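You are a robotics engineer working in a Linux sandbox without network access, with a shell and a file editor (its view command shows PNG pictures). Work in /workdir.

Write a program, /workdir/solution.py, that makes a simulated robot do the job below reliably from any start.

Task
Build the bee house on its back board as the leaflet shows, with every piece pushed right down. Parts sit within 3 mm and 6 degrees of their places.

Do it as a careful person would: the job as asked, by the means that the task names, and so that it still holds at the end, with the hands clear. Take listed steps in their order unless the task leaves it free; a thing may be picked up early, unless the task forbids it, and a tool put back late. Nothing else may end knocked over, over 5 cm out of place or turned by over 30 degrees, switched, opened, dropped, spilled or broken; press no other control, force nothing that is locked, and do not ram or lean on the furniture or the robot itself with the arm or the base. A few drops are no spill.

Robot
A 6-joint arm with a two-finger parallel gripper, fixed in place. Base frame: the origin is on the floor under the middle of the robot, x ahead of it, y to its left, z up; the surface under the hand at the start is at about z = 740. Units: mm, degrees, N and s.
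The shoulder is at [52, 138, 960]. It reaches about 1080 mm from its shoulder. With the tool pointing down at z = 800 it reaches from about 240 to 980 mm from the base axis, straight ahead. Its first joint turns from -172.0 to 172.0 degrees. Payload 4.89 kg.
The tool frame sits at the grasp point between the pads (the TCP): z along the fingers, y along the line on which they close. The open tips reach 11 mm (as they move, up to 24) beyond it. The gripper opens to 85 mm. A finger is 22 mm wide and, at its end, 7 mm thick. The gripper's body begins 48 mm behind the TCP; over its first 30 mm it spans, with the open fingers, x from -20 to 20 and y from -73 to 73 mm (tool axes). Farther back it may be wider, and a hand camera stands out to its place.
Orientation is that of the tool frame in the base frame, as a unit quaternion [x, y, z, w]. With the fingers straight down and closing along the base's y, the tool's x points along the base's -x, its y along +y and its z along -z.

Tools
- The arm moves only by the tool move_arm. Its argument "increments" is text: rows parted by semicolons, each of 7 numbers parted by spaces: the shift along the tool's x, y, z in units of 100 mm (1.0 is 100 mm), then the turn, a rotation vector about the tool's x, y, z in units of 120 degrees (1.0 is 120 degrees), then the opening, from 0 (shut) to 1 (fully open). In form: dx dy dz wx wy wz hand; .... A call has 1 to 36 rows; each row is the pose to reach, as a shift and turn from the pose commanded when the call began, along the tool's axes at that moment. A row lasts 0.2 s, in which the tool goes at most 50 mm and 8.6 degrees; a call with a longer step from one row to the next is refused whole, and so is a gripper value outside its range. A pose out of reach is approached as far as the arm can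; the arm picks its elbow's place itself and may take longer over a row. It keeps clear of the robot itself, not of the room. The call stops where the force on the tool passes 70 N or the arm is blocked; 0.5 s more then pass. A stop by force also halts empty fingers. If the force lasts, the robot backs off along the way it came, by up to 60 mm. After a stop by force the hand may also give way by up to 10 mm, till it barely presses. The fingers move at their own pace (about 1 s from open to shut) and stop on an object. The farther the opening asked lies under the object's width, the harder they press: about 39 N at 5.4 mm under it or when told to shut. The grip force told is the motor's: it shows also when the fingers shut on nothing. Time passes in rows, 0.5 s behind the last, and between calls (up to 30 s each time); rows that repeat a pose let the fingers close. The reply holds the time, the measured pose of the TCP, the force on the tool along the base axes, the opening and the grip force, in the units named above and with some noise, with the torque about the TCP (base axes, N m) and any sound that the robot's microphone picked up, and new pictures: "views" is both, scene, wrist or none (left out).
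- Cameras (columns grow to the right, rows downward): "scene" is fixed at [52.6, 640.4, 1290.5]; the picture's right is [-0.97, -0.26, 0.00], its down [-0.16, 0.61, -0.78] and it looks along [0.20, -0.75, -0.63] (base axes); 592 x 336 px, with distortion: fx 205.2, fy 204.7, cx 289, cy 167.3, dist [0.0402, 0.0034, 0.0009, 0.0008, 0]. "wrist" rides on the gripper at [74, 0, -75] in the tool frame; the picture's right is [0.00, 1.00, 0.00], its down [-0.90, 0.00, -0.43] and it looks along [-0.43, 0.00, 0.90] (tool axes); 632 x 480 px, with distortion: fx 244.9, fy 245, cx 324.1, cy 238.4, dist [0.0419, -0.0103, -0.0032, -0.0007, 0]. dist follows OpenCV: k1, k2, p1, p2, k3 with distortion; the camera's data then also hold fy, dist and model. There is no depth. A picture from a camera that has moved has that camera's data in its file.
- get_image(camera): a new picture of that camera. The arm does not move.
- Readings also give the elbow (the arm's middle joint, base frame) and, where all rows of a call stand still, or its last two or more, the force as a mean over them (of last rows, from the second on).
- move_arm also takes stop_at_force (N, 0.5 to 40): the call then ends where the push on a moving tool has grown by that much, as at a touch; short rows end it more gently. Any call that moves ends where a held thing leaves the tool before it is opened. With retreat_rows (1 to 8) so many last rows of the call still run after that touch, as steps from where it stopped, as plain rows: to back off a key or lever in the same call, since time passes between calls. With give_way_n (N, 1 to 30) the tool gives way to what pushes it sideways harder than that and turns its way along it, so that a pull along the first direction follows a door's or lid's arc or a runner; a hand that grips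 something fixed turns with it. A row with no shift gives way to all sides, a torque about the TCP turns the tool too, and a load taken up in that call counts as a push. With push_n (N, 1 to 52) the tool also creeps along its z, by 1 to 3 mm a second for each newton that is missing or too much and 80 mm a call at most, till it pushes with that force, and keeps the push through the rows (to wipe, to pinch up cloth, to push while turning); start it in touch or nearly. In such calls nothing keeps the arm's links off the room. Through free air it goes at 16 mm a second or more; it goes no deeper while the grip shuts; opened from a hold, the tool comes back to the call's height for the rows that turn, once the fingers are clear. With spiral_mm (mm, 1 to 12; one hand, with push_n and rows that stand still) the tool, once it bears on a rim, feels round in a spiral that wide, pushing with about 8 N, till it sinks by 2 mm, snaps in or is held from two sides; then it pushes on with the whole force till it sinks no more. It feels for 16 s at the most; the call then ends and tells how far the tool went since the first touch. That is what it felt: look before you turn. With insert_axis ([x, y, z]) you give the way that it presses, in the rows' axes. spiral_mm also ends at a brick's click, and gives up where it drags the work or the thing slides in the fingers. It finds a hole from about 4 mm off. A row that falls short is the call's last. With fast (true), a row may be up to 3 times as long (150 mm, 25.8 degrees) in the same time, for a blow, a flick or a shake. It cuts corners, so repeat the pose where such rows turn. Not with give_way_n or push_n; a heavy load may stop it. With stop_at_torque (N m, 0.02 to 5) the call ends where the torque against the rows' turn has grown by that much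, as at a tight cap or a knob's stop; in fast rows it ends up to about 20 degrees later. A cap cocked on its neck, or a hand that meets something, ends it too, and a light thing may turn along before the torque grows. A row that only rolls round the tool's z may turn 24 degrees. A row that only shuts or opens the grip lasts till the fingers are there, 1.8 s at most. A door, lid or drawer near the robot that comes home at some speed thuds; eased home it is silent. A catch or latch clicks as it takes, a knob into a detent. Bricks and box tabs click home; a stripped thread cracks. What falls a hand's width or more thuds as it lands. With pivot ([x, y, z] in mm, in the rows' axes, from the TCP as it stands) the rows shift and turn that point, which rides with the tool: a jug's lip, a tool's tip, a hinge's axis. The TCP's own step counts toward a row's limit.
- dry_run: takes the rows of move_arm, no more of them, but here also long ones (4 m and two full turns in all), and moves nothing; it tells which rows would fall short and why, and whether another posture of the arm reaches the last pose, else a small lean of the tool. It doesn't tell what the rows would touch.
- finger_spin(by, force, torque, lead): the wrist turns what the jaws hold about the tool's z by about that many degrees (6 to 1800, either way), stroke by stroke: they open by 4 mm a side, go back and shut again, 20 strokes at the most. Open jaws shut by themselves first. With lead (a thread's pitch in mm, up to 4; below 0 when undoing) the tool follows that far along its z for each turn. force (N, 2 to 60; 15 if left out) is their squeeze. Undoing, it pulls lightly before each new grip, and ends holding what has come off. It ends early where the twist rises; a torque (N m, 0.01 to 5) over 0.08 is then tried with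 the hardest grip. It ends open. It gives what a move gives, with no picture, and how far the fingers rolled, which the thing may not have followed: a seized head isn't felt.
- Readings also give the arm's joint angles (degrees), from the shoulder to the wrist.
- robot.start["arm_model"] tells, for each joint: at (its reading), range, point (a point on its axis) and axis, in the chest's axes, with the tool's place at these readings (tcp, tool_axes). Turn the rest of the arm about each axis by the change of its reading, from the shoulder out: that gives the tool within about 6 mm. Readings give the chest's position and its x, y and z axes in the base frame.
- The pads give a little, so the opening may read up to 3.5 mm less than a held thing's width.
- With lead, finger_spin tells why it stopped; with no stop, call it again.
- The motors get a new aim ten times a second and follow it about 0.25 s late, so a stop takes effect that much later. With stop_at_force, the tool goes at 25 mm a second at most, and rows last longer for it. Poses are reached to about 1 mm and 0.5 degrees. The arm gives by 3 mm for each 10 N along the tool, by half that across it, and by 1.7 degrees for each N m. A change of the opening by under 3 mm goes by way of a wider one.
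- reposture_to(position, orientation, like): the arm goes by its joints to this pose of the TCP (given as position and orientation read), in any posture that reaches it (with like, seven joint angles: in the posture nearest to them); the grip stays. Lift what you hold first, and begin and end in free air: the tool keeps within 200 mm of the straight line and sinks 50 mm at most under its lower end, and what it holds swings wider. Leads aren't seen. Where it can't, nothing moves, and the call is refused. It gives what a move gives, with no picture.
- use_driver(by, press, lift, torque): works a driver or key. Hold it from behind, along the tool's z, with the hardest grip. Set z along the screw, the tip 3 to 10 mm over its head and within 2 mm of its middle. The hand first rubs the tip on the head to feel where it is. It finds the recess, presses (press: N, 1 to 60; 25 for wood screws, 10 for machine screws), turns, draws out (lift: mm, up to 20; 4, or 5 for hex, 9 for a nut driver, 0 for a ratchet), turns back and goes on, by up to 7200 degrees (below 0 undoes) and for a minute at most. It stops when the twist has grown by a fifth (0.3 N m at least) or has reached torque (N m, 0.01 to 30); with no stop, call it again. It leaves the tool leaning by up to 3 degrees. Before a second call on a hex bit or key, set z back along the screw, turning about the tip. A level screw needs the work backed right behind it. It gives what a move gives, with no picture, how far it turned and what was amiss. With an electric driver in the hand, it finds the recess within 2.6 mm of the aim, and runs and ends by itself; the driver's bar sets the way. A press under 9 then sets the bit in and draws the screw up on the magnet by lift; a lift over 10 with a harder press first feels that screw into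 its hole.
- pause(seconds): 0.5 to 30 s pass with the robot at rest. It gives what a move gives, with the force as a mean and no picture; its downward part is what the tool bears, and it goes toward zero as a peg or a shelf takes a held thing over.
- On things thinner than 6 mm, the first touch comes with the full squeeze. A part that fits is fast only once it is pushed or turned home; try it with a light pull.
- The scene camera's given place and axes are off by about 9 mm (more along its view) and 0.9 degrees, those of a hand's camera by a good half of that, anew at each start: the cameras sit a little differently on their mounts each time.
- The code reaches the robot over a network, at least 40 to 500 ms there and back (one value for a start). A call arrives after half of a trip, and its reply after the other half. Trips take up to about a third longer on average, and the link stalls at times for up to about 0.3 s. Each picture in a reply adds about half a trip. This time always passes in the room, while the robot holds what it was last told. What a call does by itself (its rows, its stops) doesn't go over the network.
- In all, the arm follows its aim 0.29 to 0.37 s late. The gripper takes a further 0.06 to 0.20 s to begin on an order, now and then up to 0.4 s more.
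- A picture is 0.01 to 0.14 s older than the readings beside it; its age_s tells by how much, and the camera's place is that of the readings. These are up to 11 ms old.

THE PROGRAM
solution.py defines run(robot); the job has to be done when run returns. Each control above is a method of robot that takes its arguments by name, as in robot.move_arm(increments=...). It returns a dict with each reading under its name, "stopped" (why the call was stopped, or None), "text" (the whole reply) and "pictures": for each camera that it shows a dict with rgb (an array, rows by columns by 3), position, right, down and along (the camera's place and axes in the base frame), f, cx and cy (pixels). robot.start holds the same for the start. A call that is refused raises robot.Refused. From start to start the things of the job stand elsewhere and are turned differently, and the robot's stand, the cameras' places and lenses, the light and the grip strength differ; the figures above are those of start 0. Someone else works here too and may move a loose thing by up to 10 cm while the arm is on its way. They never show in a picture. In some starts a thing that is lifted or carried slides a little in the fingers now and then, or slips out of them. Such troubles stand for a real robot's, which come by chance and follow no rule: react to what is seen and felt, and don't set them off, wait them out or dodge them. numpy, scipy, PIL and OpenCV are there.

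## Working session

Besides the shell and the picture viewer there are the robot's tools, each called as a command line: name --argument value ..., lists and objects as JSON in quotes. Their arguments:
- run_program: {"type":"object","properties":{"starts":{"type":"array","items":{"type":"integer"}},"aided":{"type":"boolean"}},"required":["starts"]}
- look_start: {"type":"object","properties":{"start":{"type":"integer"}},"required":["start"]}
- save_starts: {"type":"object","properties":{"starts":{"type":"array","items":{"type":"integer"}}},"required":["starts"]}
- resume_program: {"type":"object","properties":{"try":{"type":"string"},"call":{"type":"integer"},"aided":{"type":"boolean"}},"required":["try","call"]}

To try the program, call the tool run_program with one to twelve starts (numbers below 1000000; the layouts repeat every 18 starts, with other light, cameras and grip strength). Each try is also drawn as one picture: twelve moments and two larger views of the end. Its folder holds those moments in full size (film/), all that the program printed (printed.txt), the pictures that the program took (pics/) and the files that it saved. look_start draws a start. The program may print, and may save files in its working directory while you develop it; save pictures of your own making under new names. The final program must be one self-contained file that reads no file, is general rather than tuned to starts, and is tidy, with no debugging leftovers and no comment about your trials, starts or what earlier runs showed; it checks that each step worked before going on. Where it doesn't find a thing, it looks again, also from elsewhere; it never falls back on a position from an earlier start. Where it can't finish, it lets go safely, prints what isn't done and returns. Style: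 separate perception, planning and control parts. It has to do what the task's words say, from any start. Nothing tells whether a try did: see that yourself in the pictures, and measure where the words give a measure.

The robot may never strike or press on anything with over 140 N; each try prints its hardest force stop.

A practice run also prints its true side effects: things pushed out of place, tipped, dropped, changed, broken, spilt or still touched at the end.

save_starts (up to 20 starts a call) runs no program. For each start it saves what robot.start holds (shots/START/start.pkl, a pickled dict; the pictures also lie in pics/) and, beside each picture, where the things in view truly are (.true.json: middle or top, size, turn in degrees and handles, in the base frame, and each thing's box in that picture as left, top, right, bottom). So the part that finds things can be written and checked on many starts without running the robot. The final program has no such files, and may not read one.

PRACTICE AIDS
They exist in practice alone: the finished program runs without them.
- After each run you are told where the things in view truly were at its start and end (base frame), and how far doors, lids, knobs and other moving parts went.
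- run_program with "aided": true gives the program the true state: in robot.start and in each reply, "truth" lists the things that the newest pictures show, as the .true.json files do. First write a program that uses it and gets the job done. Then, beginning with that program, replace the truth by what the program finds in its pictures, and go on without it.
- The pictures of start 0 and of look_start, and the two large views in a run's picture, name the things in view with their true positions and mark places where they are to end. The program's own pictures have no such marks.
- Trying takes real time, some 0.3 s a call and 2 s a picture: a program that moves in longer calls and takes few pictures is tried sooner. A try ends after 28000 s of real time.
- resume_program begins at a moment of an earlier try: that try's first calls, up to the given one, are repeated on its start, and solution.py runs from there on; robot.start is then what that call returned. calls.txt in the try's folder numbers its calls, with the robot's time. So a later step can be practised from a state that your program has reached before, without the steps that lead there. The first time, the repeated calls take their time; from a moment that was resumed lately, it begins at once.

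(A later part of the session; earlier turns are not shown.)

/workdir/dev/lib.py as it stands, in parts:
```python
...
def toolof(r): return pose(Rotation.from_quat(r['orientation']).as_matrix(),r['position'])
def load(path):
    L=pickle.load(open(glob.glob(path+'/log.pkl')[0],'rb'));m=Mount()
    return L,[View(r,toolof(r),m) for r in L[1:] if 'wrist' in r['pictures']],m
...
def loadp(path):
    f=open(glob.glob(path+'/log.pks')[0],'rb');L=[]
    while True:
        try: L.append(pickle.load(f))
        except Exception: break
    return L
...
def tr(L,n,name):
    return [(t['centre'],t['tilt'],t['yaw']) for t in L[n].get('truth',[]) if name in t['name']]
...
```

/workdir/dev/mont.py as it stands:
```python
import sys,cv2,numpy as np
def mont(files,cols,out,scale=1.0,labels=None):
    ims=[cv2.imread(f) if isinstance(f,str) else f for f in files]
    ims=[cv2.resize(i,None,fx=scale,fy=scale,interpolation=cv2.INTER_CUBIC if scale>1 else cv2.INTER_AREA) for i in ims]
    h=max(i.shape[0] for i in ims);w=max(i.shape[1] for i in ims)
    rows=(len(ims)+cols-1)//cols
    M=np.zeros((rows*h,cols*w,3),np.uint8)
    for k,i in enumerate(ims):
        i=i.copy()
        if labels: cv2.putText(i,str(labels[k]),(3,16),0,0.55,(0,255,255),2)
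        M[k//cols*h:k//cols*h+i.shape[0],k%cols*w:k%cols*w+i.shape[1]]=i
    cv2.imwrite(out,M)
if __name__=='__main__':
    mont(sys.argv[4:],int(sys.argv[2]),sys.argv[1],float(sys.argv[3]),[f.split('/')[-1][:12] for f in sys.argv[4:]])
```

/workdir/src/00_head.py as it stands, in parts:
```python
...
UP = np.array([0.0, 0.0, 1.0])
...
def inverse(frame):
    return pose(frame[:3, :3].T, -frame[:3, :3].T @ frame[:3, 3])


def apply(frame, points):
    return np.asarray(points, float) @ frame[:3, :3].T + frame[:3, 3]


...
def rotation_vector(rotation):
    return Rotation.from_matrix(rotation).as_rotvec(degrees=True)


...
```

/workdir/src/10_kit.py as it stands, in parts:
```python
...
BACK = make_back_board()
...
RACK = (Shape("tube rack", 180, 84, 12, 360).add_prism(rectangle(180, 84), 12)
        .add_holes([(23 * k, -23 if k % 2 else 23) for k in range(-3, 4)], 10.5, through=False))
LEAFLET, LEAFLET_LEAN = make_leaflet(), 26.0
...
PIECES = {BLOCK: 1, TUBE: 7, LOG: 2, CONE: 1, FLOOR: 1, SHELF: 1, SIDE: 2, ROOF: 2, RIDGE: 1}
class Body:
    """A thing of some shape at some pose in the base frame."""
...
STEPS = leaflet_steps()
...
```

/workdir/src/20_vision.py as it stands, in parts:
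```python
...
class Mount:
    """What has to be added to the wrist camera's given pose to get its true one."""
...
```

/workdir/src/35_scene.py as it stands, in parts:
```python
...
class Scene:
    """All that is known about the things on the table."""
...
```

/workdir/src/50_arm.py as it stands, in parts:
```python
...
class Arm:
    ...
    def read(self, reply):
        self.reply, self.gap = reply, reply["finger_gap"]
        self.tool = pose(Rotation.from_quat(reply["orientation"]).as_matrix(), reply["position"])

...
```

run_program --starts '[37,38,39,40,42,43,45,46]' --aided true

```text
start 37: the program ran to its end; ended at 655 s after 217 calls; force stops 0; side effects: none; picture: runs/010_start37/film.png
truly, at the start (base frame, mm): bee house back board middle [794.0, 222.0, 760.0], turned -86.0 degrees; floor board middle [745.0, 349.0, 767.0], turned 1.0 degrees; side board middle [755.0, 383.0, 767.0], turned 0.0 degrees; roof board middle [751.0, 419.0, 767.0], turned 3.0 degrees; shelf board middle [833.0, 475.0, 767.0], turned 0.0 degrees; side board middle [763.0, 527.0, 767.0], turned 14.0 degrees; roof board middle [601.0, 484.0, 767.0], turned -158.0 degrees; ridge post middle [769.0, 615.0, 767.0], turned -22.0 degrees; nesting block middle [617.0, -5.0, 754.0], turned 42.0 degrees; bamboo tube middle [576.0, 236.0, 764.0], turned -87.0 degrees; bamboo tube middle [906.0, -63.0, 764.0], turned 74.0 degrees; bamboo tube middle [906.0, 96.0, 764.0], turned 133.0 degrees; bamboo tube middle [905.0, 4.0, 764.0], turned 147.0 degrees; bamboo tube middle [614.0, -197.0, 764.0], turned 63.0 degrees; bamboo tube middle [952.0, 266.0, 764.0], turned 24.0 degrees; bamboo tube middle [599.0, 163.0, 764.0], turned -10.0 degrees
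truly, at the end (base frame, mm): bee house back board middle [794.0, 224.0, 760.0], turned -87.0 degrees; floor board middle [687.0, 218.0, 785.0], turned -87.0 degrees; side board middle [754.0, 152.0, 786.0], turned -177.0 degrees; roof board middle [849.0, 175.0, 786.0], turned 48.0 degrees; shelf board middle [766.0, 222.0, 785.0], turned -86.0 degrees; side board middle [746.0, 292.0, 785.0], turned 4.0 degrees; roof board middle [842.0, 279.0, 785.0], turned 138.0 degrees; ridge post middle [897.0, 231.0, 785.0], turned -131.0 degrees; nesting block middle [726.0, 219.0, 772.0], turned -87.0 degrees; bamboo tube middle [714.0, 205.0, 788.0], turned -30.0 degrees; bamboo tube middle [738.0, 249.0, 788.0], turned 89.0 degrees; bamboo tube middle [712.0, 261.0, 788.0], turned 148.0 degrees; bamboo tube middle [714.0, 232.0, 788.0], turned -152.0 degrees; bamboo tube middle [741.0, 192.0, 789.0], turned 15.0 degrees; bamboo tube middle [716.0, 176.0, 789.0], turned 115.0 degrees; bamboo tube middle [739.0, 220.0, 788.0], turned -56.0 degrees
The bee house is built.
calls 217

start 38: the program ran to its end; ended at 697 s after 223 calls; force stops 0; side effects: none; picture: runs/010_start38/film.png
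truly, at the start (base frame, mm): bee house back board middle [796.0, 299.0, 760.0], turned -93.0 degrees; floor board middle [737.0, 415.0, 767.0], turned 0.0 degrees; side board middle [768.0, 475.0, 767.0], turned -8.0 degrees; roof board middle [757.0, 532.0, 767.0], turned 6.0 degrees; shelf board middle [764.0, 579.0, 767.0], turned 3.0 degrees; side board middle [740.0, 656.0, 767.0], turned -6.0 degrees; roof board middle [620.0, 623.0, 767.0], turned -110.0 degrees; ridge post middle [968.0, 387.0, 767.0], turned -5.0 degrees; nesting block middle [681.0, 87.0, 754.0], turned -92.0 degrees; bamboo tube middle [821.0, -70.0, 764.0], turned -157.0 degrees; bamboo tube middle [524.0, 222.0, 764.0], turned -174.0 degrees; bamboo tube middle [873.0, -58.0, 764.0], turned 152.0 degrees; bamboo tube middle [716.0, -175.0, 764.0], turned 122.0 degrees; bamboo tube middle [897.0, 465.0, 764.0], turned -59.0 degrees; bamboo tube middle [597.0, 314.0, 764.0], turned -129.0 degrees; bamboo tube middle [638.0, -59.0, 764.0], turned -58.0 degrees
truly, at the end (base frame, mm): bee house back board middle [796.0, 300.0, 760.0], turned -93.0 degrees; floor board middle [690.0, 305.0, 785.0], turned 87.0 degrees; side board middle [757.0, 372.0, 785.0], turned -3.0 degrees; roof board middle [851.0, 348.0, 785.0], turned -48.0 degrees; shelf board middle [768.0, 301.0, 785.0], turned 87.0 degrees; side board middle [748.0, 232.0, 786.0], turned -2.0 degrees; roof board middle [845.0, 245.0, 786.0], turned -138.0 degrees; ridge post middle [900.0, 294.0, 785.0], turned 42.0 degrees; nesting block middle [729.0, 303.0, 772.0], turned -93.0 degrees; bamboo tube middle [741.0, 303.0, 788.0], turned 137.0 degrees; bamboo tube middle [720.0, 347.0, 788.0], turned -147.0 degrees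; bamboo tube middle [718.0, 319.0, 788.0], turned -159.0 degrees; bamboo tube middle [740.0, 274.0, 789.0], turned 62.0 degrees; bamboo tube middle [715.0, 263.0, 789.0], turned 6.0 degrees; bamboo tube middle [716.0, 290.0, 788.0], turned -67.0 degrees; bamboo tube middle [744.0, 331.0, 788.0], turned -30.0 degrees
The bee house is built.
calls 223

start 39: the program ran to its end; ended at 1187 s after 317 calls; force stops 0; side effects: none; picture: runs/010_start39/film.png
truly, at the start (base frame, mm): bee house back board middle [600.0, 285.0, 760.0], turned -90.0 degrees; floor board middle [652.0, 434.0, 767.0], turned -4.0 degrees; side board middle [577.0, 512.0, 767.0], turned -165.0 degrees; roof board middle [478.0, 430.0, 767.0], turned 21.0 degrees; shelf board middle [709.0, 524.0, 767.0], turned -3.0 degrees; side board middle [671.0, 607.0, 767.0], turned 27.0 degrees; roof board middle [696.0, 703.0, 767.0], turned 38.0 degrees; ridge post middle [798.0, 415.0, 767.0], turned -28.0 degrees; nesting block middle [534.0, 112.0, 754.0], turned -85.0 degrees; bamboo tube middle [777.0, -72.0, 764.0], turned 32.0 degrees; bamboo tube middle [393.0, 296.0, 764.0], turned -173.0 degrees; bamboo tube middle [435.0, 343.0, 764.0], turned 49.0 degrees; bamboo tube middle [421.0, -145.0, 764.0], turned 90.0 degrees; bamboo tube middle [779.0, 344.0, 764.0], turned -81.0 degrees; bamboo tube middle [744.0, 39.0, 764.0], turned -83.0 degrees; bamboo tube middle [564.0, 15.0, 764.0], turned -115.0 degrees
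truly, at the end (base frame, mm): bee house back board middle [590.0, 278.0, 760.0], turned -91.0 degrees; floor board middle [484.0, 279.0, 785.0], turned 89.0 degrees; side board middle [548.0, 349.0, 785.0], turned 179.0 degrees; roof board middle [553.0, 494.0, 767.0], turned 1.0 degrees; shelf board middle [563.0, 278.0, 786.0], turned 89.0 degrees; side board middle [546.0, 208.0, 786.0], turned -1.0 degrees; roof board middle [696.0, 703.0, 767.0], turned 38.0 degrees; ridge post middle [668.0, 260.0, 781.0], turned 98.0 degrees; nesting block middle [523.0, 279.0, 772.0], turned -91.0 degrees; bamboo tube middle [510.0, 236.0, 789.0], turned 71.0 degrees; bamboo tube middle [537.0, 278.0, 788.0], turned 120.0 degrees; bamboo tube middle [512.0, 321.0, 788.0], turned 71.0 degrees; bamboo tube middle [537.0, 306.0, 788.0], turned 107.0 degrees; bamboo tube middle [536.0, 251.0, 789.0], turned -128.0 degrees; bamboo tube middle [512.0, 292.0, 788.0], turned -23.0 degrees; bamboo tube middle [511.0, 265.0, 788.0], turned -48.0 degrees
bamboo tube 6: the bamboo tube slipped out
bamboo tube 6: the bamboo tube slipped out
bamboo tube 7: the house is not where it was
ridge post: the ridge post is not in its place
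ridge post: the roof board slipped out
Not done: ridge post, left roof, right roof.
calls 317

start 40: the program ran to its end; ended at 648 s after 211 calls; force stops 0; side effects: none; picture: runs/010_start40/film.png
truly, at the start (base frame, mm): bee house back board middle [590.0, 326.0, 760.0], turned -91.0 degrees; floor board middle [801.0, 418.0, 767.0], turned 20.0 degrees; side board middle [546.0, 469.0, 767.0], turned 2.0 degrees; roof board middle [511.0, 526.0, 767.0], turned -4.0 degrees; shelf board middle [658.0, 544.0, 767.0], turned 5.0 degrees; side board middle [621.0, 620.0, 767.0], turned -14.0 degrees; roof board middle [669.0, 706.0, 767.0], turned 8.0 degrees; ridge post middle [848.0, 621.0, 767.0], turned -68.0 degrees; nesting block middle [379.0, 182.0, 754.0], turned -130.0 degrees; bamboo tube middle [629.0, 455.0, 764.0], turned 69.0 degrees; bamboo tube middle [770.0, 123.0, 764.0], turned -44.0 degrees; bamboo tube middle [748.0, 13.0, 764.0], turned -101.0 degrees; bamboo tube middle [737.0, 298.0, 764.0], turned -176.0 degrees; bamboo tube middle [496.0, -17.0, 764.0], turned 111.0 degrees; bamboo tube middle [574.0, -113.0, 764.0], turned -13.0 degrees; bamboo tube middle [572.0, 214.0, 764.0], turned -148.0 degrees
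truly, at the end (base frame, mm): bee house back board middle [590.0, 326.0, 760.0], turned -91.0 degrees; floor board middle [483.0, 327.0, 785.0], turned 90.0 degrees; side board middle [547.0, 396.0, 785.0], turned -1.0 degrees; roof board middle [643.0, 377.0, 785.0], turned -46.0 degrees; shelf board middle [563.0, 326.0, 785.0], turned 89.0 degrees; side board middle [546.0, 256.0, 786.0], turned -1.0 degrees; roof board middle [641.0, 273.0, 786.0], turned -136.0 degrees; ridge post middle [694.0, 324.0, 785.0], turned -135.0 degrees; nesting block middle [523.0, 327.0, 772.0], turned -91.0 degrees; bamboo tube middle [510.0, 285.0, 789.0], turned 127.0 degrees; bamboo tube middle [537.0, 355.0, 788.0], turned -38.0 degrees; bamboo tube middle [512.0, 341.0, 788.0], turned -49.0 degrees; bamboo tube middle [535.0, 299.0, 789.0], turned 123.0 degrees; bamboo tube middle [512.0, 369.0, 788.0], turned 100.0 degrees; bamboo tube middle [511.0, 313.0, 788.0], turned 47.0 degrees; bamboo tube middle [536.0, 326.0, 788.0], turned 154.0 degrees
The bee house is built.
calls 211

start 42: the program ran to its end; ended at 811 s after 215 calls; force stops 0; side effects: none; picture: runs/010_start42/film.png
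truly, at the start (base frame, mm): bee house back board middle [744.0, -139.0, 760.0], turned -95.0 degrees; floor board middle [781.0, -13.0, 767.0], turned -3.0 degrees; side board middle [790.0, 41.0, 767.0], turned -14.0 degrees; roof board middle [807.0, 112.0, 767.0], turned -14.0 degrees; shelf board middle [606.0, 28.0, 767.0], turned -122.0 degrees; side board middle [776.0, 184.0, 767.0], turned -4.0 degrees; roof board middle [695.0, 237.0, 767.0], turned 4.0 degrees; ridge post middle [906.0, -74.0, 767.0], turned 123.0 degrees; nesting block middle [539.0, -243.0, 754.0], turned 103.0 degrees; bamboo tube middle [681.0, -487.0, 764.0], turned 42.0 degrees; bamboo tube middle [767.0, -343.0, 768.0], turned -103.0 degrees; bamboo tube middle [724.0, -503.0, 764.0], turned -156.0 degrees; bamboo tube middle [913.0, -216.0, 764.0], turned -139.0 degrees; bamboo tube middle [913.0, -533.0, 764.0], turned 172.0 degrees; bamboo tube middle [886.0, -353.0, 764.0], turned -99.0 degrees; bamboo tube middle [609.0, -596.0, 764.0], turned 146.0 degrees
truly, at the end (base frame, mm): bee house back board middle [733.0, -139.0, 760.0], turned -95.0 degrees; floor board middle [781.0, -13.0, 767.0], turned -3.0 degrees; side board middle [790.0, 41.0, 767.0], turned -14.0 degrees; roof board middle [807.0, 112.0, 767.0], turned -14.0 degrees; shelf board middle [606.0, 28.0, 767.0], turned -122.0 degrees; side board middle [776.0, 184.0, 767.0], turned -4.0 degrees; roof board middle [695.0, 237.0, 767.0], turned 4.0 degrees; ridge post middle [906.0, -74.0, 767.0], turned 123.0 degrees; nesting block middle [664.0, -133.0, 783.0], turned -95.0 degrees; bamboo tube middle [681.0, -487.0, 764.0], turned 42.0 degrees; bamboo tube middle [767.0, -343.0, 768.0], turned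 -103.0 degrees; bamboo tube middle [724.0, -503.0, 764.0], turned -156.0 degrees; bamboo tube middle [913.0, -216.0, 764.0], turned -139.0 degrees; bamboo tube middle [913.0, -533.0, 764.0], turned 172.0 degrees; bamboo tube middle [886.0, -353.0, 764.0], turned -99.0 degrees; bamboo tube middle [609.0, -596.0, 764.0], turned 146.0 degrees
nesting block: the nesting block slipped out
nesting block: the fingers missed the nesting block
nesting block: the fingers missed the nesting block
nesting block: the fingers missed the nesting block
nesting block: the fingers missed the nesting block
Not done: nesting block, bamboo tube 1, bamboo tube 2, bamboo tube 3, bamboo tube 4, bamboo tube 5, bamboo tube 6, bamboo tube 7, left log, right log, pine cone, shelf, floor, left side, right side, ridge post, left roof, right roof.
calls 215

start 43: the program ran to its end; ended at 455 s after 145 calls; force stops 0; side effects: none; picture: runs/010_start43/film.png
truly, at the start (base frame, mm): bee house back board middle [733.0, 266.0, 760.0], turned -88.0 degrees; floor board middle [752.0, 379.0, 767.0], turned 1.0 degrees; side board middle [625.0, 427.0, 767.0], turned 4.0 degrees; roof board middle [707.0, 469.0, 767.0], turned 2.0 degrees; shelf board middle [718.0, 508.0, 767.0], turned -3.0 degrees; side board middle [683.0, 575.0, 767.0], turned -176.0 degrees; roof board middle [689.0, 652.0, 767.0], turned 6.0 degrees; ridge post middle [903.0, 570.0, 767.0], turned -155.0 degrees; nesting block middle [597.0, 48.0, 754.0], turned 141.0 degrees; bamboo tube middle [730.0, -99.0, 764.0], turned 176.0 degrees; bamboo tube middle [523.0, 191.0, 764.0], turned 51.0 degrees; bamboo tube middle [591.0, -80.0, 764.0], turned -169.0 degrees; bamboo tube middle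 [490.0, 11.0, 764.0], turned -71.0 degrees; bamboo tube middle [508.0, 255.0, 764.0], turned -158.0 degrees; bamboo tube middle [831.0, 31.0, 764.0], turned 59.0 degrees; bamboo tube middle [615.0, -234.0, 764.0], turned -113.0 degrees
truly, at the end (base frame, mm): bee house back board middle [733.0, 265.0, 760.0], turned -88.0 degrees; floor board middle [752.0, 379.0, 767.0], turned 1.0 degrees; side board middle [625.0, 427.0, 767.0], turned 4.0 degrees; roof board middle [707.0, 469.0, 767.0], turned 2.0 degrees; shelf board middle [718.0, 508.0, 767.0], turned -3.0 degrees; side board middle [683.0, 575.0, 767.0], turned -176.0 degrees; roof board middle [689.0, 652.0, 767.0], turned 6.0 degrees; ridge post middle [903.0, 570.0, 767.0], turned -155.0 degrees; nesting block middle [666.0, 264.0, 772.0], turned -89.0 degrees; bamboo tube middle [730.0, -99.0, 764.0], turned 176.0 degrees; bamboo tube middle [653.0, 306.0, 789.0], turned 70.0 degrees; bamboo tube middle [591.0, -80.0, 764.0], turned -169.0 degrees; bamboo tube middle [673.0, 311.0, 794.0], turned -138.0 degrees; bamboo tube middle [508.0, 255.0, 764.0], turned -158.0 degrees; bamboo tube middle [831.0, 31.0, 764.0], turned 59.0 degrees; bamboo tube middle [653.0, 99.0, 764.0], turned -118.0 degrees
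bamboo tube 1: the bamboo tube 1 is not in its place
bamboo tube 1: the bamboo tube is not where it was
bamboo tube 1: the bamboo tube is not where it was
bamboo tube 2: something is in the way in the house
bamboo tube 2: something is in the way in the house
bamboo tube 2: something is in the way in the house
bamboo tube 2: something is in the way in the house
bamboo tube 2: something is in the way in the house
bamboo tube 2: something is in the way in the house
bamboo tube 2: something is in the way in the house
Not done: bamboo tube 2, bamboo tube 3, bamboo tube 4, bamboo tube 5, bamboo tube 6, bamboo tube 7, left log, right log, pine cone, shelf, floor, left side, right side, ridge post, left roof, right roof.
calls 145

start 45: the program ran to its end; ended at 673 s after 216 calls; force stops 0; side effects: none; picture: runs/010_start45/film.png
truly, at the start (base frame, mm): bee house back board middle [736.0, 264.0, 760.0], turned -99.0 degrees; floor board middle [706.0, 398.0, 767.0], turned 1.0 degrees; side board middle [705.0, 433.0, 767.0], turned 0.0 degrees; roof board middle [698.0, 477.0, 767.0], turned 7.0 degrees; shelf board middle [625.0, 530.0, 767.0], turned -2.0 degrees; side board middle [858.0, 538.0, 767.0], turned 177.0 degrees; roof board middle [679.0, 670.0, 767.0], turned 10.0 degrees; ridge post middle [660.0, 577.0, 767.0], turned -20.0 degrees; nesting block middle [599.0, 1.0, 754.0], turned 18.0 degrees; bamboo tube middle [857.0, 45.0, 764.0], turned 74.0 degrees; bamboo tube middle [483.0, 278.0, 764.0], turned 159.0 degrees; bamboo tube middle [841.0, 6.0, 764.0], turned 122.0 degrees; bamboo tube middle [844.0, 132.0, 764.0], turned 137.0 degrees; bamboo tube middle [565.0, 79.0, 764.0], turned -129.0 degrees; bamboo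 tube middle [716.0, -113.0, 764.0], turned 166.0 degrees; bamboo tube middle [574.0, 271.0, 764.0], turned -35.0 degrees
truly, at the end (base frame, mm): bee house back board middle [735.0, 262.0, 760.0], turned -99.0 degrees; floor board middle [630.0, 278.0, 785.0], turned 81.0 degrees; side board middle [703.0, 337.0, 785.0], turned -9.0 degrees; roof board middle [795.0, 304.0, 785.0], turned -53.0 degrees; shelf board middle [708.0, 266.0, 785.0], turned 81.0 degrees; side board middle [681.0, 199.0, 786.0], turned 170.0 degrees; roof board middle [778.0, 202.0, 786.0], turned 36.0 degrees; ridge post middle [838.0, 245.0, 785.0], turned 37.0 degrees; nesting block middle [669.0, 272.0, 772.0], turned -99.0 degrees; bamboo tube middle [664.0, 315.0, 788.0], turned 70.0 degrees; bamboo tube middle [677.0, 242.0, 789.0], turned 85.0 degrees; bamboo tube middle [682.0, 270.0, 788.0], turned 48.0 degrees; bamboo tube middle [686.0, 298.0, 788.0], turned 133.0 degrees; bamboo tube middle [651.0, 233.0, 789.0], turned -95.0 degrees; bamboo tube middle [660.0, 287.0, 788.0], turned -146.0 degrees; bamboo tube middle [655.0, 260.0, 788.0], turned 14.0 degrees
The bee house is built.
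calls 216

start 46: the program ran to its end; ended at 693 s after 222 calls; force stops 0; side effects: none; picture: runs/010_start46/film.png
truly, at the start (base frame, mm): bee house back board middle [616.0, 232.0, 760.0], turned -90.0 degrees; floor board middle [654.0, 343.0, 767.0], turned 5.0 degrees; side board middle [615.0, 390.0, 767.0], turned 3.0 degrees; roof board middle [721.0, 435.0, 767.0], turned 3.0 degrees; shelf board middle [491.0, 535.0, 767.0], turned 128.0 degrees; side board middle [711.0, 500.0, 767.0], turned 158.0 degrees; roof board middle [706.0, 621.0, 767.0], turned -14.0 degrees; ridge post middle [864.0, 455.0, 767.0], turned -17.0 degrees; nesting block middle [430.0, 82.0, 754.0], turned -72.0 degrees; bamboo tube middle [532.0, 4.0, 764.0], turned -83.0 degrees; bamboo tube middle [612.0, -111.0, 764.0], turned -176.0 degrees; bamboo tube middle [815.0, -172.0, 764.0], turned 48.0 degrees; bamboo tube middle [505.0, -230.0, 764.0], turned 167.0 degrees; bamboo tube middle [598.0, -8.0, 764.0], turned 139.0 degrees; bamboo tube middle [744.0, -139.0, 764.0], turned -5.0 degrees; bamboo tube middle [533.0, -156.0, 764.0], turned -103.0 degrees
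truly, at the end (base frame, mm): bee house back board middle [618.0, 235.0, 760.0], turned -91.0 degrees; floor board middle [512.0, 237.0, 785.0], turned 89.0 degrees; side board middle [575.0, 306.0, 785.0], turned 0.0 degrees; roof board middle [670.0, 286.0, 785.0], turned -45.0 degrees; shelf board middle [591.0, 236.0, 785.0], turned -91.0 degrees; side board middle [574.0, 166.0, 786.0], turned 179.0 degrees; roof board middle [669.0, 182.0, 786.0], turned 44.0 degrees; ridge post middle [722.0, 234.0, 785.0], turned 44.0 degrees; nesting block middle [551.0, 236.0, 772.0], turned -91.0 degrees; bamboo tube middle [540.0, 278.0, 788.0], turned -73.0 degrees; bamboo tube middle [539.0, 194.0, 789.0], turned -114.0 degrees; bamboo tube middle [564.0, 208.0, 789.0], turned -10.0 degrees; bamboo tube middle [565.0, 264.0, 788.0], turned 179.0 degrees; bamboo tube middle [539.0, 222.0, 788.0], turned -158.0 degrees; bamboo tube middle [564.0, 236.0, 788.0], turned -59.0 degrees; bamboo tube middle [539.0, 250.0, 788.0], turned -49.0 degrees
The bee house is built.
calls 222
```

```bash
cd /workdir; sed -n '20,95p' runs/010_start42/trace.txt | cut -c1-215
```

```text
20 t=76.1 n=10 {} p=[733.6, -157.0, 939.0] F=[-0.3, 0.7, 0.0] gap=85.1 g=0.1  
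   # survey 740.34 [ 4.38 -0.49  5.28] {} ['tube rack', 'leaflet'] 0.81
   # ===== nesting block
   # plan nesting block [ 539.28 -242.55  754.34] hold [ 0.    0.   26.99] lean 0.00 gap 82 to [ 676.5  -132.92  758.34] [ 0.   68.    0.55] 1.02
21 t=97.4 n=10 {} p=[538.9, -243.1, 858.1] F=[-0.5, 1.7, -0.1] gap=82.5 g=0.1  
22 t=101.9 n=17 {'stop_at_force': 6.0} p=[539.0, -242.9, 783.6] F=[-0.6, 0.3, -0.1] gap=82.5 g=0.1  
23 t=103.6 n=4 {'stop_at_force': 6.0} p=[540.2, -243.9, 766.5] F=[0.1, -0.7, -0.3] gap=82.5 g=0.1  
24 t=105.9 n=1 {} p=[540.2, -243.9, 766.7] F=[0.8, -0.1, 0.7] gap=58.0 g=34.6  
   # took moved [ 0.56 -0.57  0.  ] q 0.92 miss [ 0.85  0.   -0.62]
25 t=113.3 n=32 {} p=[678.1, -132.7, 858.9] F=[0.9, -0.1, -0.6] gap=58.0 g=34.7  
   # hold [-1.69  0.43  0.  ] [-0.41  0.14 -0.25] 0.68
   # place [0.12 0.27 0.  ] -0.03 carrier q 0.88 145.80
26 t=117.2 n=10 {'stop_at_force': 6.0} p=[681.4, -134.4, 827.1] F=[2.7, 1.0, 10.9] gap=0.0 g=27.5 stopped in row 10: the held thing left the tool; the command 
27 t=119.7 n=1 {} p=[681.2, -134.3, 826.7] F=[0.5, 0.5, 0.5] gap=67.9 g=0.1  
   # SETBACK the nesting block slipped out [ 681.23 -133.54  814.73]
28 t=121.8 n=6 {} p=[680.2, -133.8, 853.0] F=[-0.3, 0.8, -0.4] gap=67.9 g=0.0  
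29 t=125.5 n=13 {} p=[788.8, -133.7, 943.8] F=[-0.1, 0.2, -0.2] gap=84.9 g=0.0  
30 t=127.7 n=6 {} p=[743.2, -55.4, 944.1] F=[0.8, -0.1, 0.0] gap=84.9 g=0.0  
31 t=129.9 n=6 {} p=[653.9, -55.2, 944.5] F=[-0.2, 0.8, -0.7] gap=84.9 g=0.0  
32 t=132.2 n=6 {} p=[608.6, -132.9, 944.1] F=[0.1, -0.5, -0.2] gap=84.9 g=0.1  
33 t=134.4 n=6 {} p=[653.1, -211.3, 944.1] F=[0.5, -1.2, 0.1] gap=84.9 g=0.1  
34 t=136.6 n=6 {} p=[743.4, -211.0, 943.9] F=[-0.2, 0.0, 0.0] gap=84.9 g=0.0  
   # house q 0.38 1339.60
   # house q 0.22 959.65
   # house q 0.16 700.25
   # house q 0.30 1340.10
   # house q 0.18 960.90
   # searched [ 681.23 -133.54  814.73] missing {'nesting block': 1} new [] house [ 733.15 -137.97  749.34]
   # ===== nesting block
35 t=169.8 n=15 {} p=[416.5, -549.8, 944.9] F=[-0.3, -0.3, -0.1] gap=84.9 g=0.1  
36 t=172.4 n=8 {} p=[416.6, -364.5, 944.6] F=[0.5, -0.6, -0.7] gap=84.9 g=0.1  
37 t=175.1 n=8 {} p=[417.4, -179.6, 945.4] F=[-1.0, 0.8, 0.3] gap=84.9 g=0.1  
38 t=177.7 n=8 {} p=[417.0, 5.3, 945.8] F=[0.2, -0.4, -0.4] gap=84.9 g=0.1  
39 t=180.3 n=8 {} p=[417.3, 190.6, 946.0] F=[-0.6, 0.1, 0.0] gap=84.9 g=0.0  
40 t=183.0 n=8 {} p=[418.1, 375.4, 946.3] F=[0.0, 0.1, -0.5] gap=84.9 g=0.0  
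41 t=185.6 n=8 {} p=[416.8, 560.1, 946.4] F=[-0.7, 0.3, 0.7] gap=84.9 g=0.0  
42 t=188.3 n=8 {} p=[417.3, 745.8, 946.3] F=[0.0, -0.2, 0.0] gap=84.9 g=0.2  
43 t=190.9 n=8 {} p=[587.2, 732.9, 945.9] F=[0.3, -0.2, -1.4] gap=84.9 g=0.1  
44 t=193.6 n=8 {} p=[597.6, 559.9, 945.6] F=[-0.3, -0.5, -0.2] gap=84.9 g=0.2  
45 t=196.2 n=8 {} p=[598.1, 375.1, 945.8] F=[-0.1, 0.5, 0.3] gap=84.9 g=0.0  
46 t=198.8 n=8 {} p=[597.5, 190.0, 944.7] F=[-0.9, -0.1, -0.2] gap=84.9 g=0.0  
47 t=201.5 n=8 {} p=[597.3, 5.0, 944.8] F=[0.6, 0.5, -1.0] gap=84.9 g=0.0  
48 t=204.1 n=8 {} p=[597.2, -180.0, 943.5] F=[0.3, 1.3, 0.3] gap=84.9 g=0.0  
49 t=206.8 n=8 {} p=[597.1, -364.6, 944.5] F=[-0.1, -0.4, 0.0] gap=84.9 g=0.0  
50 t=209.4 n=8 {} p=[596.7, -550.2, 944.9] F=[-0.1, 0.5, 0.3] gap=84.9 g=0.1  
51 t=212.1 n=8 {} p=[765.9, -538.1, 942.6] F=[0.2, 0.0, -0.4] gap=84.9 g=0.1  
52 t=214.7 n=8 {} p=[777.7, -364.4, 943.3] F=[-1.1, -0.9, -0.8] gap=84.9 g=0.0  
53 t=217.3 n=8 {} p=[777.4, -179.7, 943.8] F=[0.7, 0.2, 0.0] gap=84.9 g=0.1  
54 t=220.0 n=8 {} p=[776.9, 5.5, 945.1] F=[-0.6, 0.6, 0.7] gap=84.9 g=0.1  
55 t=222.6 n=8 {} p=[777.6, 189.7, 944.3] F=[-0.2, -0.4, 0.5] gap=84.9 g=0.1  
56 t=225.3 n=8 {} p=[777.3, 375.4, 945.6] F=[0.9, -0.3, -0.8] gap=84.9 g=0.1  
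57 t=227.9 n=8 {} p=[763.5, 551.5, 945.8] F=[0.2, 0.1, 0.1] gap=84.9 g=0.1  
58 t=230.3 n=7 {} p=[728.4, 704.5, 939.6] F=[-0.1, 0.7, 0.2] gap=84.9 g=0.2  
59 t=232.8 n=7 {} p=[856.2, 677.2, 911.7] F=[-0.9, 0.1, 0.2] gap=84.9 g=0.0  
60 t=235.3 n=7 {} p=[886.8, 526.5, 934.4] F=[-1.1, -0.3, -0.2] gap=84.9 g=0.1  
61 t=237.7 n=7 {} p=[911.5, 362.4, 941.7] F=[0.4, 1.3, -0.1] gap=84.9 g=0.1  
62 t=240.4 n=8 {} p=[941.1, 188.9, 945.3] F=[0.2, 0.5, 0.3] gap=84.9 g=0.1  
63 t=243.0 n=8 {} p=[942.1, 7.2, 944.2] F=[0.3, -0.9, 0.6] gap=84.9 g=0.1  
64 t=245.7 n=8 {} p=[942.2, -174.4, 943.9] F=[-0.6, -0.1, 0.2] gap=84.9 g=0.2  
65 t=248.3 n=8 {} p=[915.3, -340.8, 940.9] F=[0.1, -0.6, 0.5] gap=84.9 g=0.1  
66 t=250.8 n=7 {} p=[896.3, -499.5, 931.2] F=[-0.2, 0.3, -0.2] gap=84.9 g=0.0  
   # searched None missing {} new [('nesting block', array([351.05, 763.06, 769.34]), 90, (0.73))] house [ 733.01 -137.9   749.34]
   # ===== nesting block
   # plan nesting block [351.05 763.06 769.34] hold [-9.88 25.78 14.  ] lean 40.00 gap 52 to [675.   111.   800.34] [ 0.   38.    0.21] 2.81
67 t=288.4 n=33 {} p=[350.3, 709.0, 857.1] F=[0.4, -0.8, -0.1] gap=52.0 g=0.1  
68 t=290.1 n=3 {} p=[352.2, 738.1, 845.6] F=[0.3, -0.4, -0.5] gap=52.0 g=0.0  
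69 t=292.8 n=9 {'stop_at_force': 6.0} p=[352.1, 737.8, 810.2] F=[0.0, -0.6, -0.2] gap=52.0 g=0.0  
70 t=294.5 n=4 {'stop_at_force': 6.0} p=[353.4, 738.1, 794.5] F=[0.1, -0.3, 0.4] gap=52.0 g=0.0  
71 t=296.4 n=1 {} p=[353.5, 738.0, 794.4] F=[-0.1, 0.3, -0.2] gap=0.1 g=26.5  
72 t=298.3 n=1 {} p=[353.5, 738.0, 794.4] F=[-0.2, 0.5, 0.5] gap=52.6 g=0.0  
   # SETBACK the fingers missed the nesting block [352.98 747.35 769.34]
73 t=300.8 n=8 {} p=[353.2, 737.6, 858.3] F=[0.1, -0.3, -0.5] gap=52.6 g=0.1  
74 t=304.9 n=15 {} p=[460.7, 747.1, 948.6] F=[-0.3, -0.3, 0.6] gap=85.2 g=0.1  
75 t=306.9 n=5 {} p=[407.8, 812.2, 948.8] F=[-0.3, 0.4, -1.3] gap=85.2 g=0.1  
76 t=309.0 n=5 {} p=[326.6, 825.4, 947.7] F=[0.5, -0.1, -0.1] gap=85.2 g=0.0  
77 t=311.2 n=6 {} p=[281.9, 747.2, 947.8] F=[-0.4, -0.1, -0.5] gap=85.2 g=0.1  
```

```bash
cd /workdir; sed -n '21,105p' runs/010_start43/trace.txt | cut -c1-215
```

```text
   # survey 740.44 [-0.99  1.53 -7.81] {} ['tube rack', 'leaflet'] 0.83
   # ===== nesting block
   # plan nesting block [596.51  48.17 754.44] hold [ 0.    0.   26.99] lean 0.00 gap 82 to [665.2  264.13 758.44] [ 0.   68.    0.62] 0.75
21 t=95.0 n=14 {} p=[596.4, 48.0, 858.1] F=[-0.3, 1.0, -0.2] gap=82.3 g=0.1  
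22 t=99.4 n=17 {'stop_at_force': 6.0} p=[597.5, 46.6, 782.8] F=[0.4, -0.1, -0.4] gap=82.3 g=0.0  
23 t=101.0 n=4 {'stop_at_force': 6.0} p=[597.7, 49.2, 767.3] F=[0.6, 0.0, -0.1] gap=82.3 g=0.0  
24 t=103.5 n=1 {} p=[597.6, 49.0, 767.5] F=[-1.3, 0.6, -0.7] gap=58.0 g=33.2  
   # took moved [ 0.9  -0.11  0.  ] q 0.97 miss [-0.45  0.    0.07]
25 t=110.1 n=28 {} p=[666.0, 264.4, 860.8] F=[-0.7, -0.4, -0.7] gap=58.0 g=33.4  
   # hold [-0.12 -0.03 -0.  ] [-0.62  0.03  0.08] 0.75
   # place [-0.03  0.31  0.  ] -0.05 carrier q 0.86 151.45
26 t=113.6 n=10 {'stop_at_force': 6.0} p=[665.5, 265.6, 822.6] F=[-0.8, -0.4, -0.3] gap=58.0 g=34.0  
27 t=115.3 n=4 {'stop_at_force': 6.0} p=[664.6, 263.6, 808.8] F=[0.5, -1.0, -0.4] gap=58.0 g=33.1  
28 t=118.1 n=8 {'stop_at_force': 9.0} p=[665.2, 263.3, 785.9] F=[0.0, 0.0, 0.5] gap=58.0 g=33.4 stopped in row 8: the force on the tool changed by as much a 
   # lowered [ 0.18 -0.56  0.4 ]
29 t=120.8 n=8 {} p=[665.1, 263.3, 857.8] F=[0.2, 0.5, -0.5] gap=68.0 g=0.1  
   # after True [0.06 0.   0.17] 0.89
   # ===== bamboo tube 1
   # plan bamboo tube [489.78  11.03 764.84] hold [ 0.   0.  49.8] lean 0.00 gap 41.60 to [651.9  305.4  764.44] [ 0.  27.6  0. ] 0.02
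30 t=125.7 n=18 {} p=[489.1, 12.4, 859.6] F=[0.0, -0.9, 0.0] gap=41.5 g=0.0  
31 t=129.4 n=13 {'stop_at_force': 6.0} p=[489.7, 11.0, 806.8] F=[0.0, -0.4, 1.2] gap=41.5 g=0.1  
32 t=131.1 n=4 {'stop_at_force': 6.0} p=[490.1, 11.6, 790.0] F=[0.3, 0.2, 0.5] gap=41.5 g=0.0  
33 t=132.8 n=1 {} p=[490.1, 11.7, 790.0] F=[0.9, 0.3, -0.1] gap=18.3 g=33.6  
   # took moved [ 0.4  -0.31  0.  ] q 0.83 miss [-0.35  0.   -0.24]
34 t=138.3 n=23 {} p=[651.2, 304.4, 881.6] F=[0.3, -0.1, 0.1] gap=18.3 g=33.5  
   # hold [-5.8  -0.27 13.99] [ 0.49 12.26  0.05] 0.90
   # place [ 0.7  -0.98  0.  ] 0.04 carrier q 0.94 249.10
35 t=141.0 n=6 {} p=[638.7, 303.7, 894.8] F=[0.3, 0.6, 0.0] gap=18.3 g=33.6  
   # hold [0.24 0.28 0.  ] [0.09 0.17 0.  ] 0.85
   # place [-0.22  0.11  0.  ] 0.03 carrier q 0.97 287.60
36 t=143.9 n=9 {'stop_at_force': 6.0} p=[637.2, 303.3, 861.5] F=[0.1, -1.0, -0.2] gap=18.3 g=33.8  
37 t=145.6 n=4 {'stop_at_force': 6.0} p=[639.0, 304.5, 850.5] F=[-0.5, 0.1, 0.5] gap=18.3 g=33.9  
38 t=147.8 n=8 {'stop_at_force': 9.0} p=[638.3, 303.6, 836.6] F=[0.4, 0.3, 0.3] gap=18.3 g=33.9 stopped in row 7: the force on the tool changed by as much a 
   # lowered [ 0.11 -0.16 10.8 ]
39 t=150.3 n=6 {} p=[638.0, 303.8, 857.4] F=[0.3, 0.0, -0.6] gap=28.8 g=0.0  
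   # not shown bamboo tube [652.23 304.58 788.84] 0.25 36.20
   # after False [ 0. -0.  0.] 0.25
40 t=152.5 n=6 {} p=[708.8, 266.6, 909.2] F=[-0.8, -0.2, -0.6] gap=85.2 g=0.1  
41 t=156.1 n=13 {} p=[737.2, 291.5, 910.0] F=[-0.1, -0.2, 0.3] gap=85.2 g=0.1  
42 t=158.7 n=8 {} p=[722.7, 275.9, 912.6] F=[-0.7, 0.7, 0.2] gap=85.2 g=0.0  
43 t=163.5 n=19 {} p=[789.1, 265.9, 901.1] F=[-0.9, 1.0, 0.5] gap=85.2 g=0.1  
44 t=166.4 n=10 {} p=[739.8, 253.2, 911.7] F=[0.3, 0.6, -0.1] gap=85.2 g=0.1  
45 t=169.4 n=10 {} p=[719.0, 242.1, 909.4] F=[-0.3, 0.5, -0.1] gap=85.2 g=0.1  
   # not shown bamboo tube [651.69 304.84 788.84] 0.27 213.00
   # inspect bamboo tube 1 False [ 0. -0.  0.] 0.27
   # SETBACK the bamboo tube 1 is not in its place [732.81 265.31 749.44]
46 t=174.8 n=18 {} p=[840.4, 264.5, 950.1] F=[-0.3, 1.0, -0.2] gap=85.2 g=0.0  
47 t=176.9 n=6 {} p=[794.8, 342.2, 949.1] F=[-0.4, 0.0, 0.1] gap=85.2 g=0.1  
48 t=179.1 n=6 {} p=[705.0, 343.2, 949.5] F=[-0.1, 0.2, 0.0] gap=85.2 g=0.1  
49 t=181.2 n=6 {} p=[660.2, 265.3, 949.0] F=[0.0, 0.1, 0.2] gap=85.2 g=0.1  
50 t=183.4 n=6 {} p=[704.8, 186.1, 949.2] F=[-0.3, -0.1, -0.2] gap=85.2 g=0.1  
51 t=185.6 n=6 {} p=[795.2, 186.4, 949.2] F=[0.0, -0.1, -0.6] gap=85.2 g=0.1  
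   # searched [732.81 265.31 749.44] missing {} new [('bamboo tube', array([732.81, 162.99, 749.34]), 90, (0.62))] house [732.91 265.33 749.44]
   # ===== bamboo tube 1
   # plan bamboo tube [732.81 162.99 749.34] hold [-19.31   0.    13.09] lean 45.00 gap 41.60 to [650.   100.   789.24] [ 0.   27.6   0.18] 3.62
52 t=193.1 n=15 {} p=[733.1, 102.8, 858.1] F=[0.5, 0.4, 0.6] gap=42.5 g=0.2  
   # not shown bamboo tube [732.81 162.99 749.34] 0.46 21.60
   # SETBACK the bamboo tube is not where it was [732.81 162.99 749.34]
53 t=197.2 n=15 {} p=[840.0, 163.2, 949.5] F=[0.2, -0.2, 0.9] gap=85.1 g=0.1  
54 t=199.3 n=6 {} p=[795.8, 240.2, 950.2] F=[0.2, 1.0, 0.1] gap=85.1 g=0.0  
55 t=201.5 n=6 {} p=[705.7, 240.8, 948.9] F=[-0.5, 0.6, -0.4] gap=85.1 g=0.0  
56 t=203.6 n=6 {} p=[660.5, 163.9, 948.4] F=[0.4, -0.4, 0.5] gap=85.1 g=0.1  
57 t=205.8 n=6 {} p=[705.6, 86.4, 949.1] F=[-0.1, 0.0, -0.1] gap=85.1 g=0.0  
58 t=207.9 n=6 {} p=[796.0, 85.2, 949.1] F=[-0.4, -0.4, -0.5] gap=85.1 g=0.0  
   # not shown bamboo tube [732.81 162.99 749.34] 0.52 92.80
   # searched [732.81 162.99 749.34] missing {} new [('bamboo tube', array([611.06, 303.52, 782.31]), 87, (0.64))] house [732.96 265.55 749.44]
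   # ===== bamboo tube 1
   # plan bamboo tube [611.06 303.52 782.31] hold [-13.31   0.04  35.71] lean 42.37 gap 41.60 to [550.   300.   740.44] [ 0.   27.6   0.23] 2.64
59 t=215.7 n=10 {} p=[668.2, 306.1, 859.0] F=[1.1, -1.0, -0.3] gap=42.2 g=0.0  
   # not shown bamboo tube [611.06 303.52 782.31] 0.40 18.40
   # SETBACK the bamboo tube is not where it was [611.06 303.52 782.31]
60 t=218.3 n=8 {} p=[717.9, 303.1, 948.9] F=[-0.1, -0.3, 0.9] gap=85.7 g=0.1  
61 t=220.4 n=6 {} p=[673.3, 382.3, 950.1] F=[0.6, 0.3, -0.3] gap=85.7 g=0.1  
62 t=222.6 n=6 {} p=[582.9, 382.3, 949.9] F=[-0.4, -0.2, 0.3] gap=85.7 g=0.0  
63 t=224.7 n=6 {} p=[537.5, 304.1, 949.0] F=[-0.1, -0.6, -0.8] gap=85.7 g=0.1  
64 t=226.9 n=6 {} p=[583.2, 226.3, 948.7] F=[0.2, -0.3, -0.5] gap=85.7 g=0.0  
65 t=229.0 n=6 {} p=[673.1, 225.4, 949.0] F=[0.0, -0.1, -0.9] gap=85.7 g=0.1  
   # not shown bamboo tube [611.06 303.52 782.31] 0.43 106.00
   # searched [611.06 303.52 782.31] missing {} new [('bamboo tube', array([815.6 , 344.47, 749.34]), 90, (0.63))] house [733.13 265.17 749.44]
   # ===== bamboo tube 1
   # plan bamboo tube [523.02 190.77 764.84] hold [ 0.   0.  49.8] lean 0.00 gap 41.60 to [651.99 304.67 764.44] [ 0.  27.6  0. ] 0.01
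66 t=234.9 n=8 {} p=[523.2, 191.6, 860.2] F=[0.6, 0.2, 0.0] gap=41.4 g=0.1  
67 t=238.5 n=13 {'stop_at_force': 6.0} p=[522.9, 191.1, 806.6] F=[0.6, 0.0, 0.4] gap=41.4 g=0.1  
68 t=240.2 n=4 {'stop_at_force': 6.0} p=[523.1, 190.9, 790.0] F=[-0.7, -0.4, 1.1] gap=41.4 g=0.0  
69 t=241.8 n=1 {} p=[523.1, 191.0, 789.9] F=[0.0, 0.1, -0.4] gap=18.0 g=33.0  
```

```bash
cd /workdir; cat >> dev/lib.py <<'E'
def events(run): return pickle.load(open(glob.glob(run)[0]+'/events.pkl','rb'))
def run_of(run):
    L=loadp(run);E=events(run);m=Mount();m.correction=[e for e in E if e['kind']=='survey'][-1]['mount']
    return L,E,m
ALL={s.name:s for s in list(PIECES)+[BACK,RACK,LEAFLET]}
def scene_of(st):
    sc=Scene();sc.table=st['table'];sc.back=Body(BACK,st['back']);sc.trodden=st['trodden']
    sc.fitted={k:Body([s for s in STEPS if s.name==k][0].shape,f) for k,f in st['fitted'].items()}
    sc.loose=[Body(ALL[n],f) for n,f in st['loose']];sc.fixtures=[Body(ALL[n],f) for n,f in st['fixtures']]
    return sc
def held_truth(L,n,name):
    T=toolof(L[n]);c=[t for t in L[n].get('truth',[]) if t['name']==name]
    if not c: return None
    t=min(c,key=lambda t:np.linalg.norm(np.array(t['centre'])-T[:3,3]))
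    return apply(inverse(T),t['centre']),t['tilt']
E
cat > /tmp/a.py <<'E'
exec(open('dev/lib.py').read())
for run in sorted(glob.glob('runs/010_*')):
    L,E,m=run_of(run);print(run)
    for e in E:
        if e['kind']=='took': h0=e['hold']
        if e['kind']=='hold':
            s=ALL[e['shape']];t=held_truth(L,e['n'],s.name);c=s.height/2*UP
            nom=apply(h0,c);meas=apply(e['after'],c) if e['after'] is not None else nom*np.nan
            if t is None:
                if np.abs(meas-nom).max()>1.5: print('  ',e['n'],s.name,'no truth; meas',meas-nom)
                continue
            d=t[0]-nom
            if np.abs(d).max()>1.9 or t[1]>2 or not np.abs(meas-t[0]).max()<1.7: print('  ',e['n'],s.name,'true slide',d,'tilt',t[1],'meas',meas-nom, rotation_vector(e['after'][:3,:3]@h0[:3,:3].T) if e['after'] is not None else None)
L=loadp('runs/010_start42')
for n in (1,14,20,21,25,28,29): print(n,tr(L,n,'block'),tr(L,n,'back'))
L=loadp('runs/010_start43')
for n in (34,35,39,40,45): print(n,[t for t in tr(L,n,'tube') if t[0][2]>770])
E
python3 /tmp/a.py
```

```text
runs/010_start37
   85 bamboo tube true slide [ 0.85  0.54 -1.94] tilt 0 meas [-1.2   0.29  0.  ] [-0.38  0.65 -0.  ]
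   181 ridge post true slide [ 1.01 -0.45 -0.01] tilt 1 meas [-0.89  0.09 -0.  ] [-0.08  0.05  0.01]
runs/010_start38
runs/010_start39
   120 bamboo tube true slide [-0.22 -0.09 -2.55] tilt 0 meas [-8.86  0.09 -2.4 ] [  0.14 -16.16  -0.02]
   121 bamboo tube true slide [-0.03  0.41 -2.54] tilt 16 meas [-8.84  0.11 -2.4 ] [  0.2  -16.35  -0.03]
   216 ridge post true slide [ 0.65 -0.2  -0.25] tilt 1 meas [-5.55 -0.08  7.63] [0.82 3.41 0.16]
   217 ridge post true slide [0.5  0.24 0.3 ] tilt 3 meas [-5.79  0.14  7.63] [0.94 3.35 0.23]
runs/010_start40
   61 bamboo tube true slide [ 0.92 -0.23 -0.04] tilt 0 meas [ 4.01  0.13 -5.68] [-0.07 -2.49  0.01]
   62 bamboo tube true slide [0.59 0.02 0.38] tilt 3 meas [ 3.75  0.25 -5.68] [ 0.09 -2.33  0.01]
   175 ridge post true slide [ 1.51  0.06 -0.72] tilt 0 meas [nan nan nan] None
runs/010_start42
runs/010_start43
   34 bamboo tube true slide [ 0.51 -0.4   0.44] tilt 0 meas [-5.8  -0.27 13.99] [ 0.49 12.26  0.05]
   35 bamboo tube true slide [ 0.55 -0.06  0.2 ] tilt 13 meas [-5.56  0.01 13.99] [ 0.58 12.44  0.06]
   125 bamboo tube true slide [0.55 0.45 0.34] tilt 0 meas [ 3.33 -0.27 -6.06] [ 0.22 -1.95  0.01]
   126 bamboo tube true slide [0.18 0.36 0.55] tilt 2 meas [ 3.57 -0.28 -6.06] [ 0.22 -2.07  0.01]
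   134 bamboo tube true slide [ 0.34 -0.19  0.56] tilt 2 meas [ 3.32 -0.11 -6.06] [ 0.25 -2.06  0.01]
   142 bamboo tube true slide [-0.02  0.16 -0.16] tilt 2 meas [ 3.21 -0.09 -6.06] [ 0.43 -1.97  0.01]
runs/010_start45
   88 bamboo tube true slide [ 0.33  0.1  -0.05] tilt 1 meas [-3.21  1.08  6.01] [-0.17  4.08  0.  ]
   89 bamboo tube true slide [ 0.81 -0.38  0.94] tilt 4 meas [-2.85  0.91  6.01] [-0.15  4.    0.  ]
   153 side board true slide [0.65 0.03 0.48] tilt 1 meas [-0.5  -0.12  4.41] [ 1.31  1.76 -0.08]
runs/010_start46
   186 ridge post true slide [0.16 0.04 0.41] tilt 0 meas [-4.42  0.15  7.68] [-0.15  3.48 -0.03]
1 [([539.0, -243.0, 754.0], 0, 103.0)] [([744.0, -139.0, 760.0], 0, -95.0)]
14 [([539.0, -243.0, 754.0], 0, 103.0)] [([744.0, -139.0, 760.0], 0, -95.0)]
20 [([539.0, -243.0, 754.0], 0, 103.0)] [([744.0, -139.0, 760.0], 0, -95.0)]
21 [([539.0, -243.0, 754.0], 0, 103.0)] [([744.0, -139.0, 760.0], 0, -95.0)]
25 [([678.0, -133.0, 846.0], 0, -95.0)] [([744.0, -139.0, 760.0], 0, -95.0)]
28 [([664.0, -133.0, 783.0], 12, -95.0)] [([733.0, -139.0, 760.0], 0, -95.0)]
29 [([664.0, -133.0, 783.0], 12, -95.0)] [([733.0, -139.0, 760.0], 0, -95.0)]
34 [([651.0, 304.0, 856.0], 0, -53.0)]
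35 [([644.0, 304.0, 870.0], 13, -54.0)]
39 [([672.0, 310.0, 795.0], 90, -136.0)]
40 [([672.0, 310.0, 795.0], 90, -136.0)]
45 [([672.0, 310.0, 795.0], 90, -136.0)]
```

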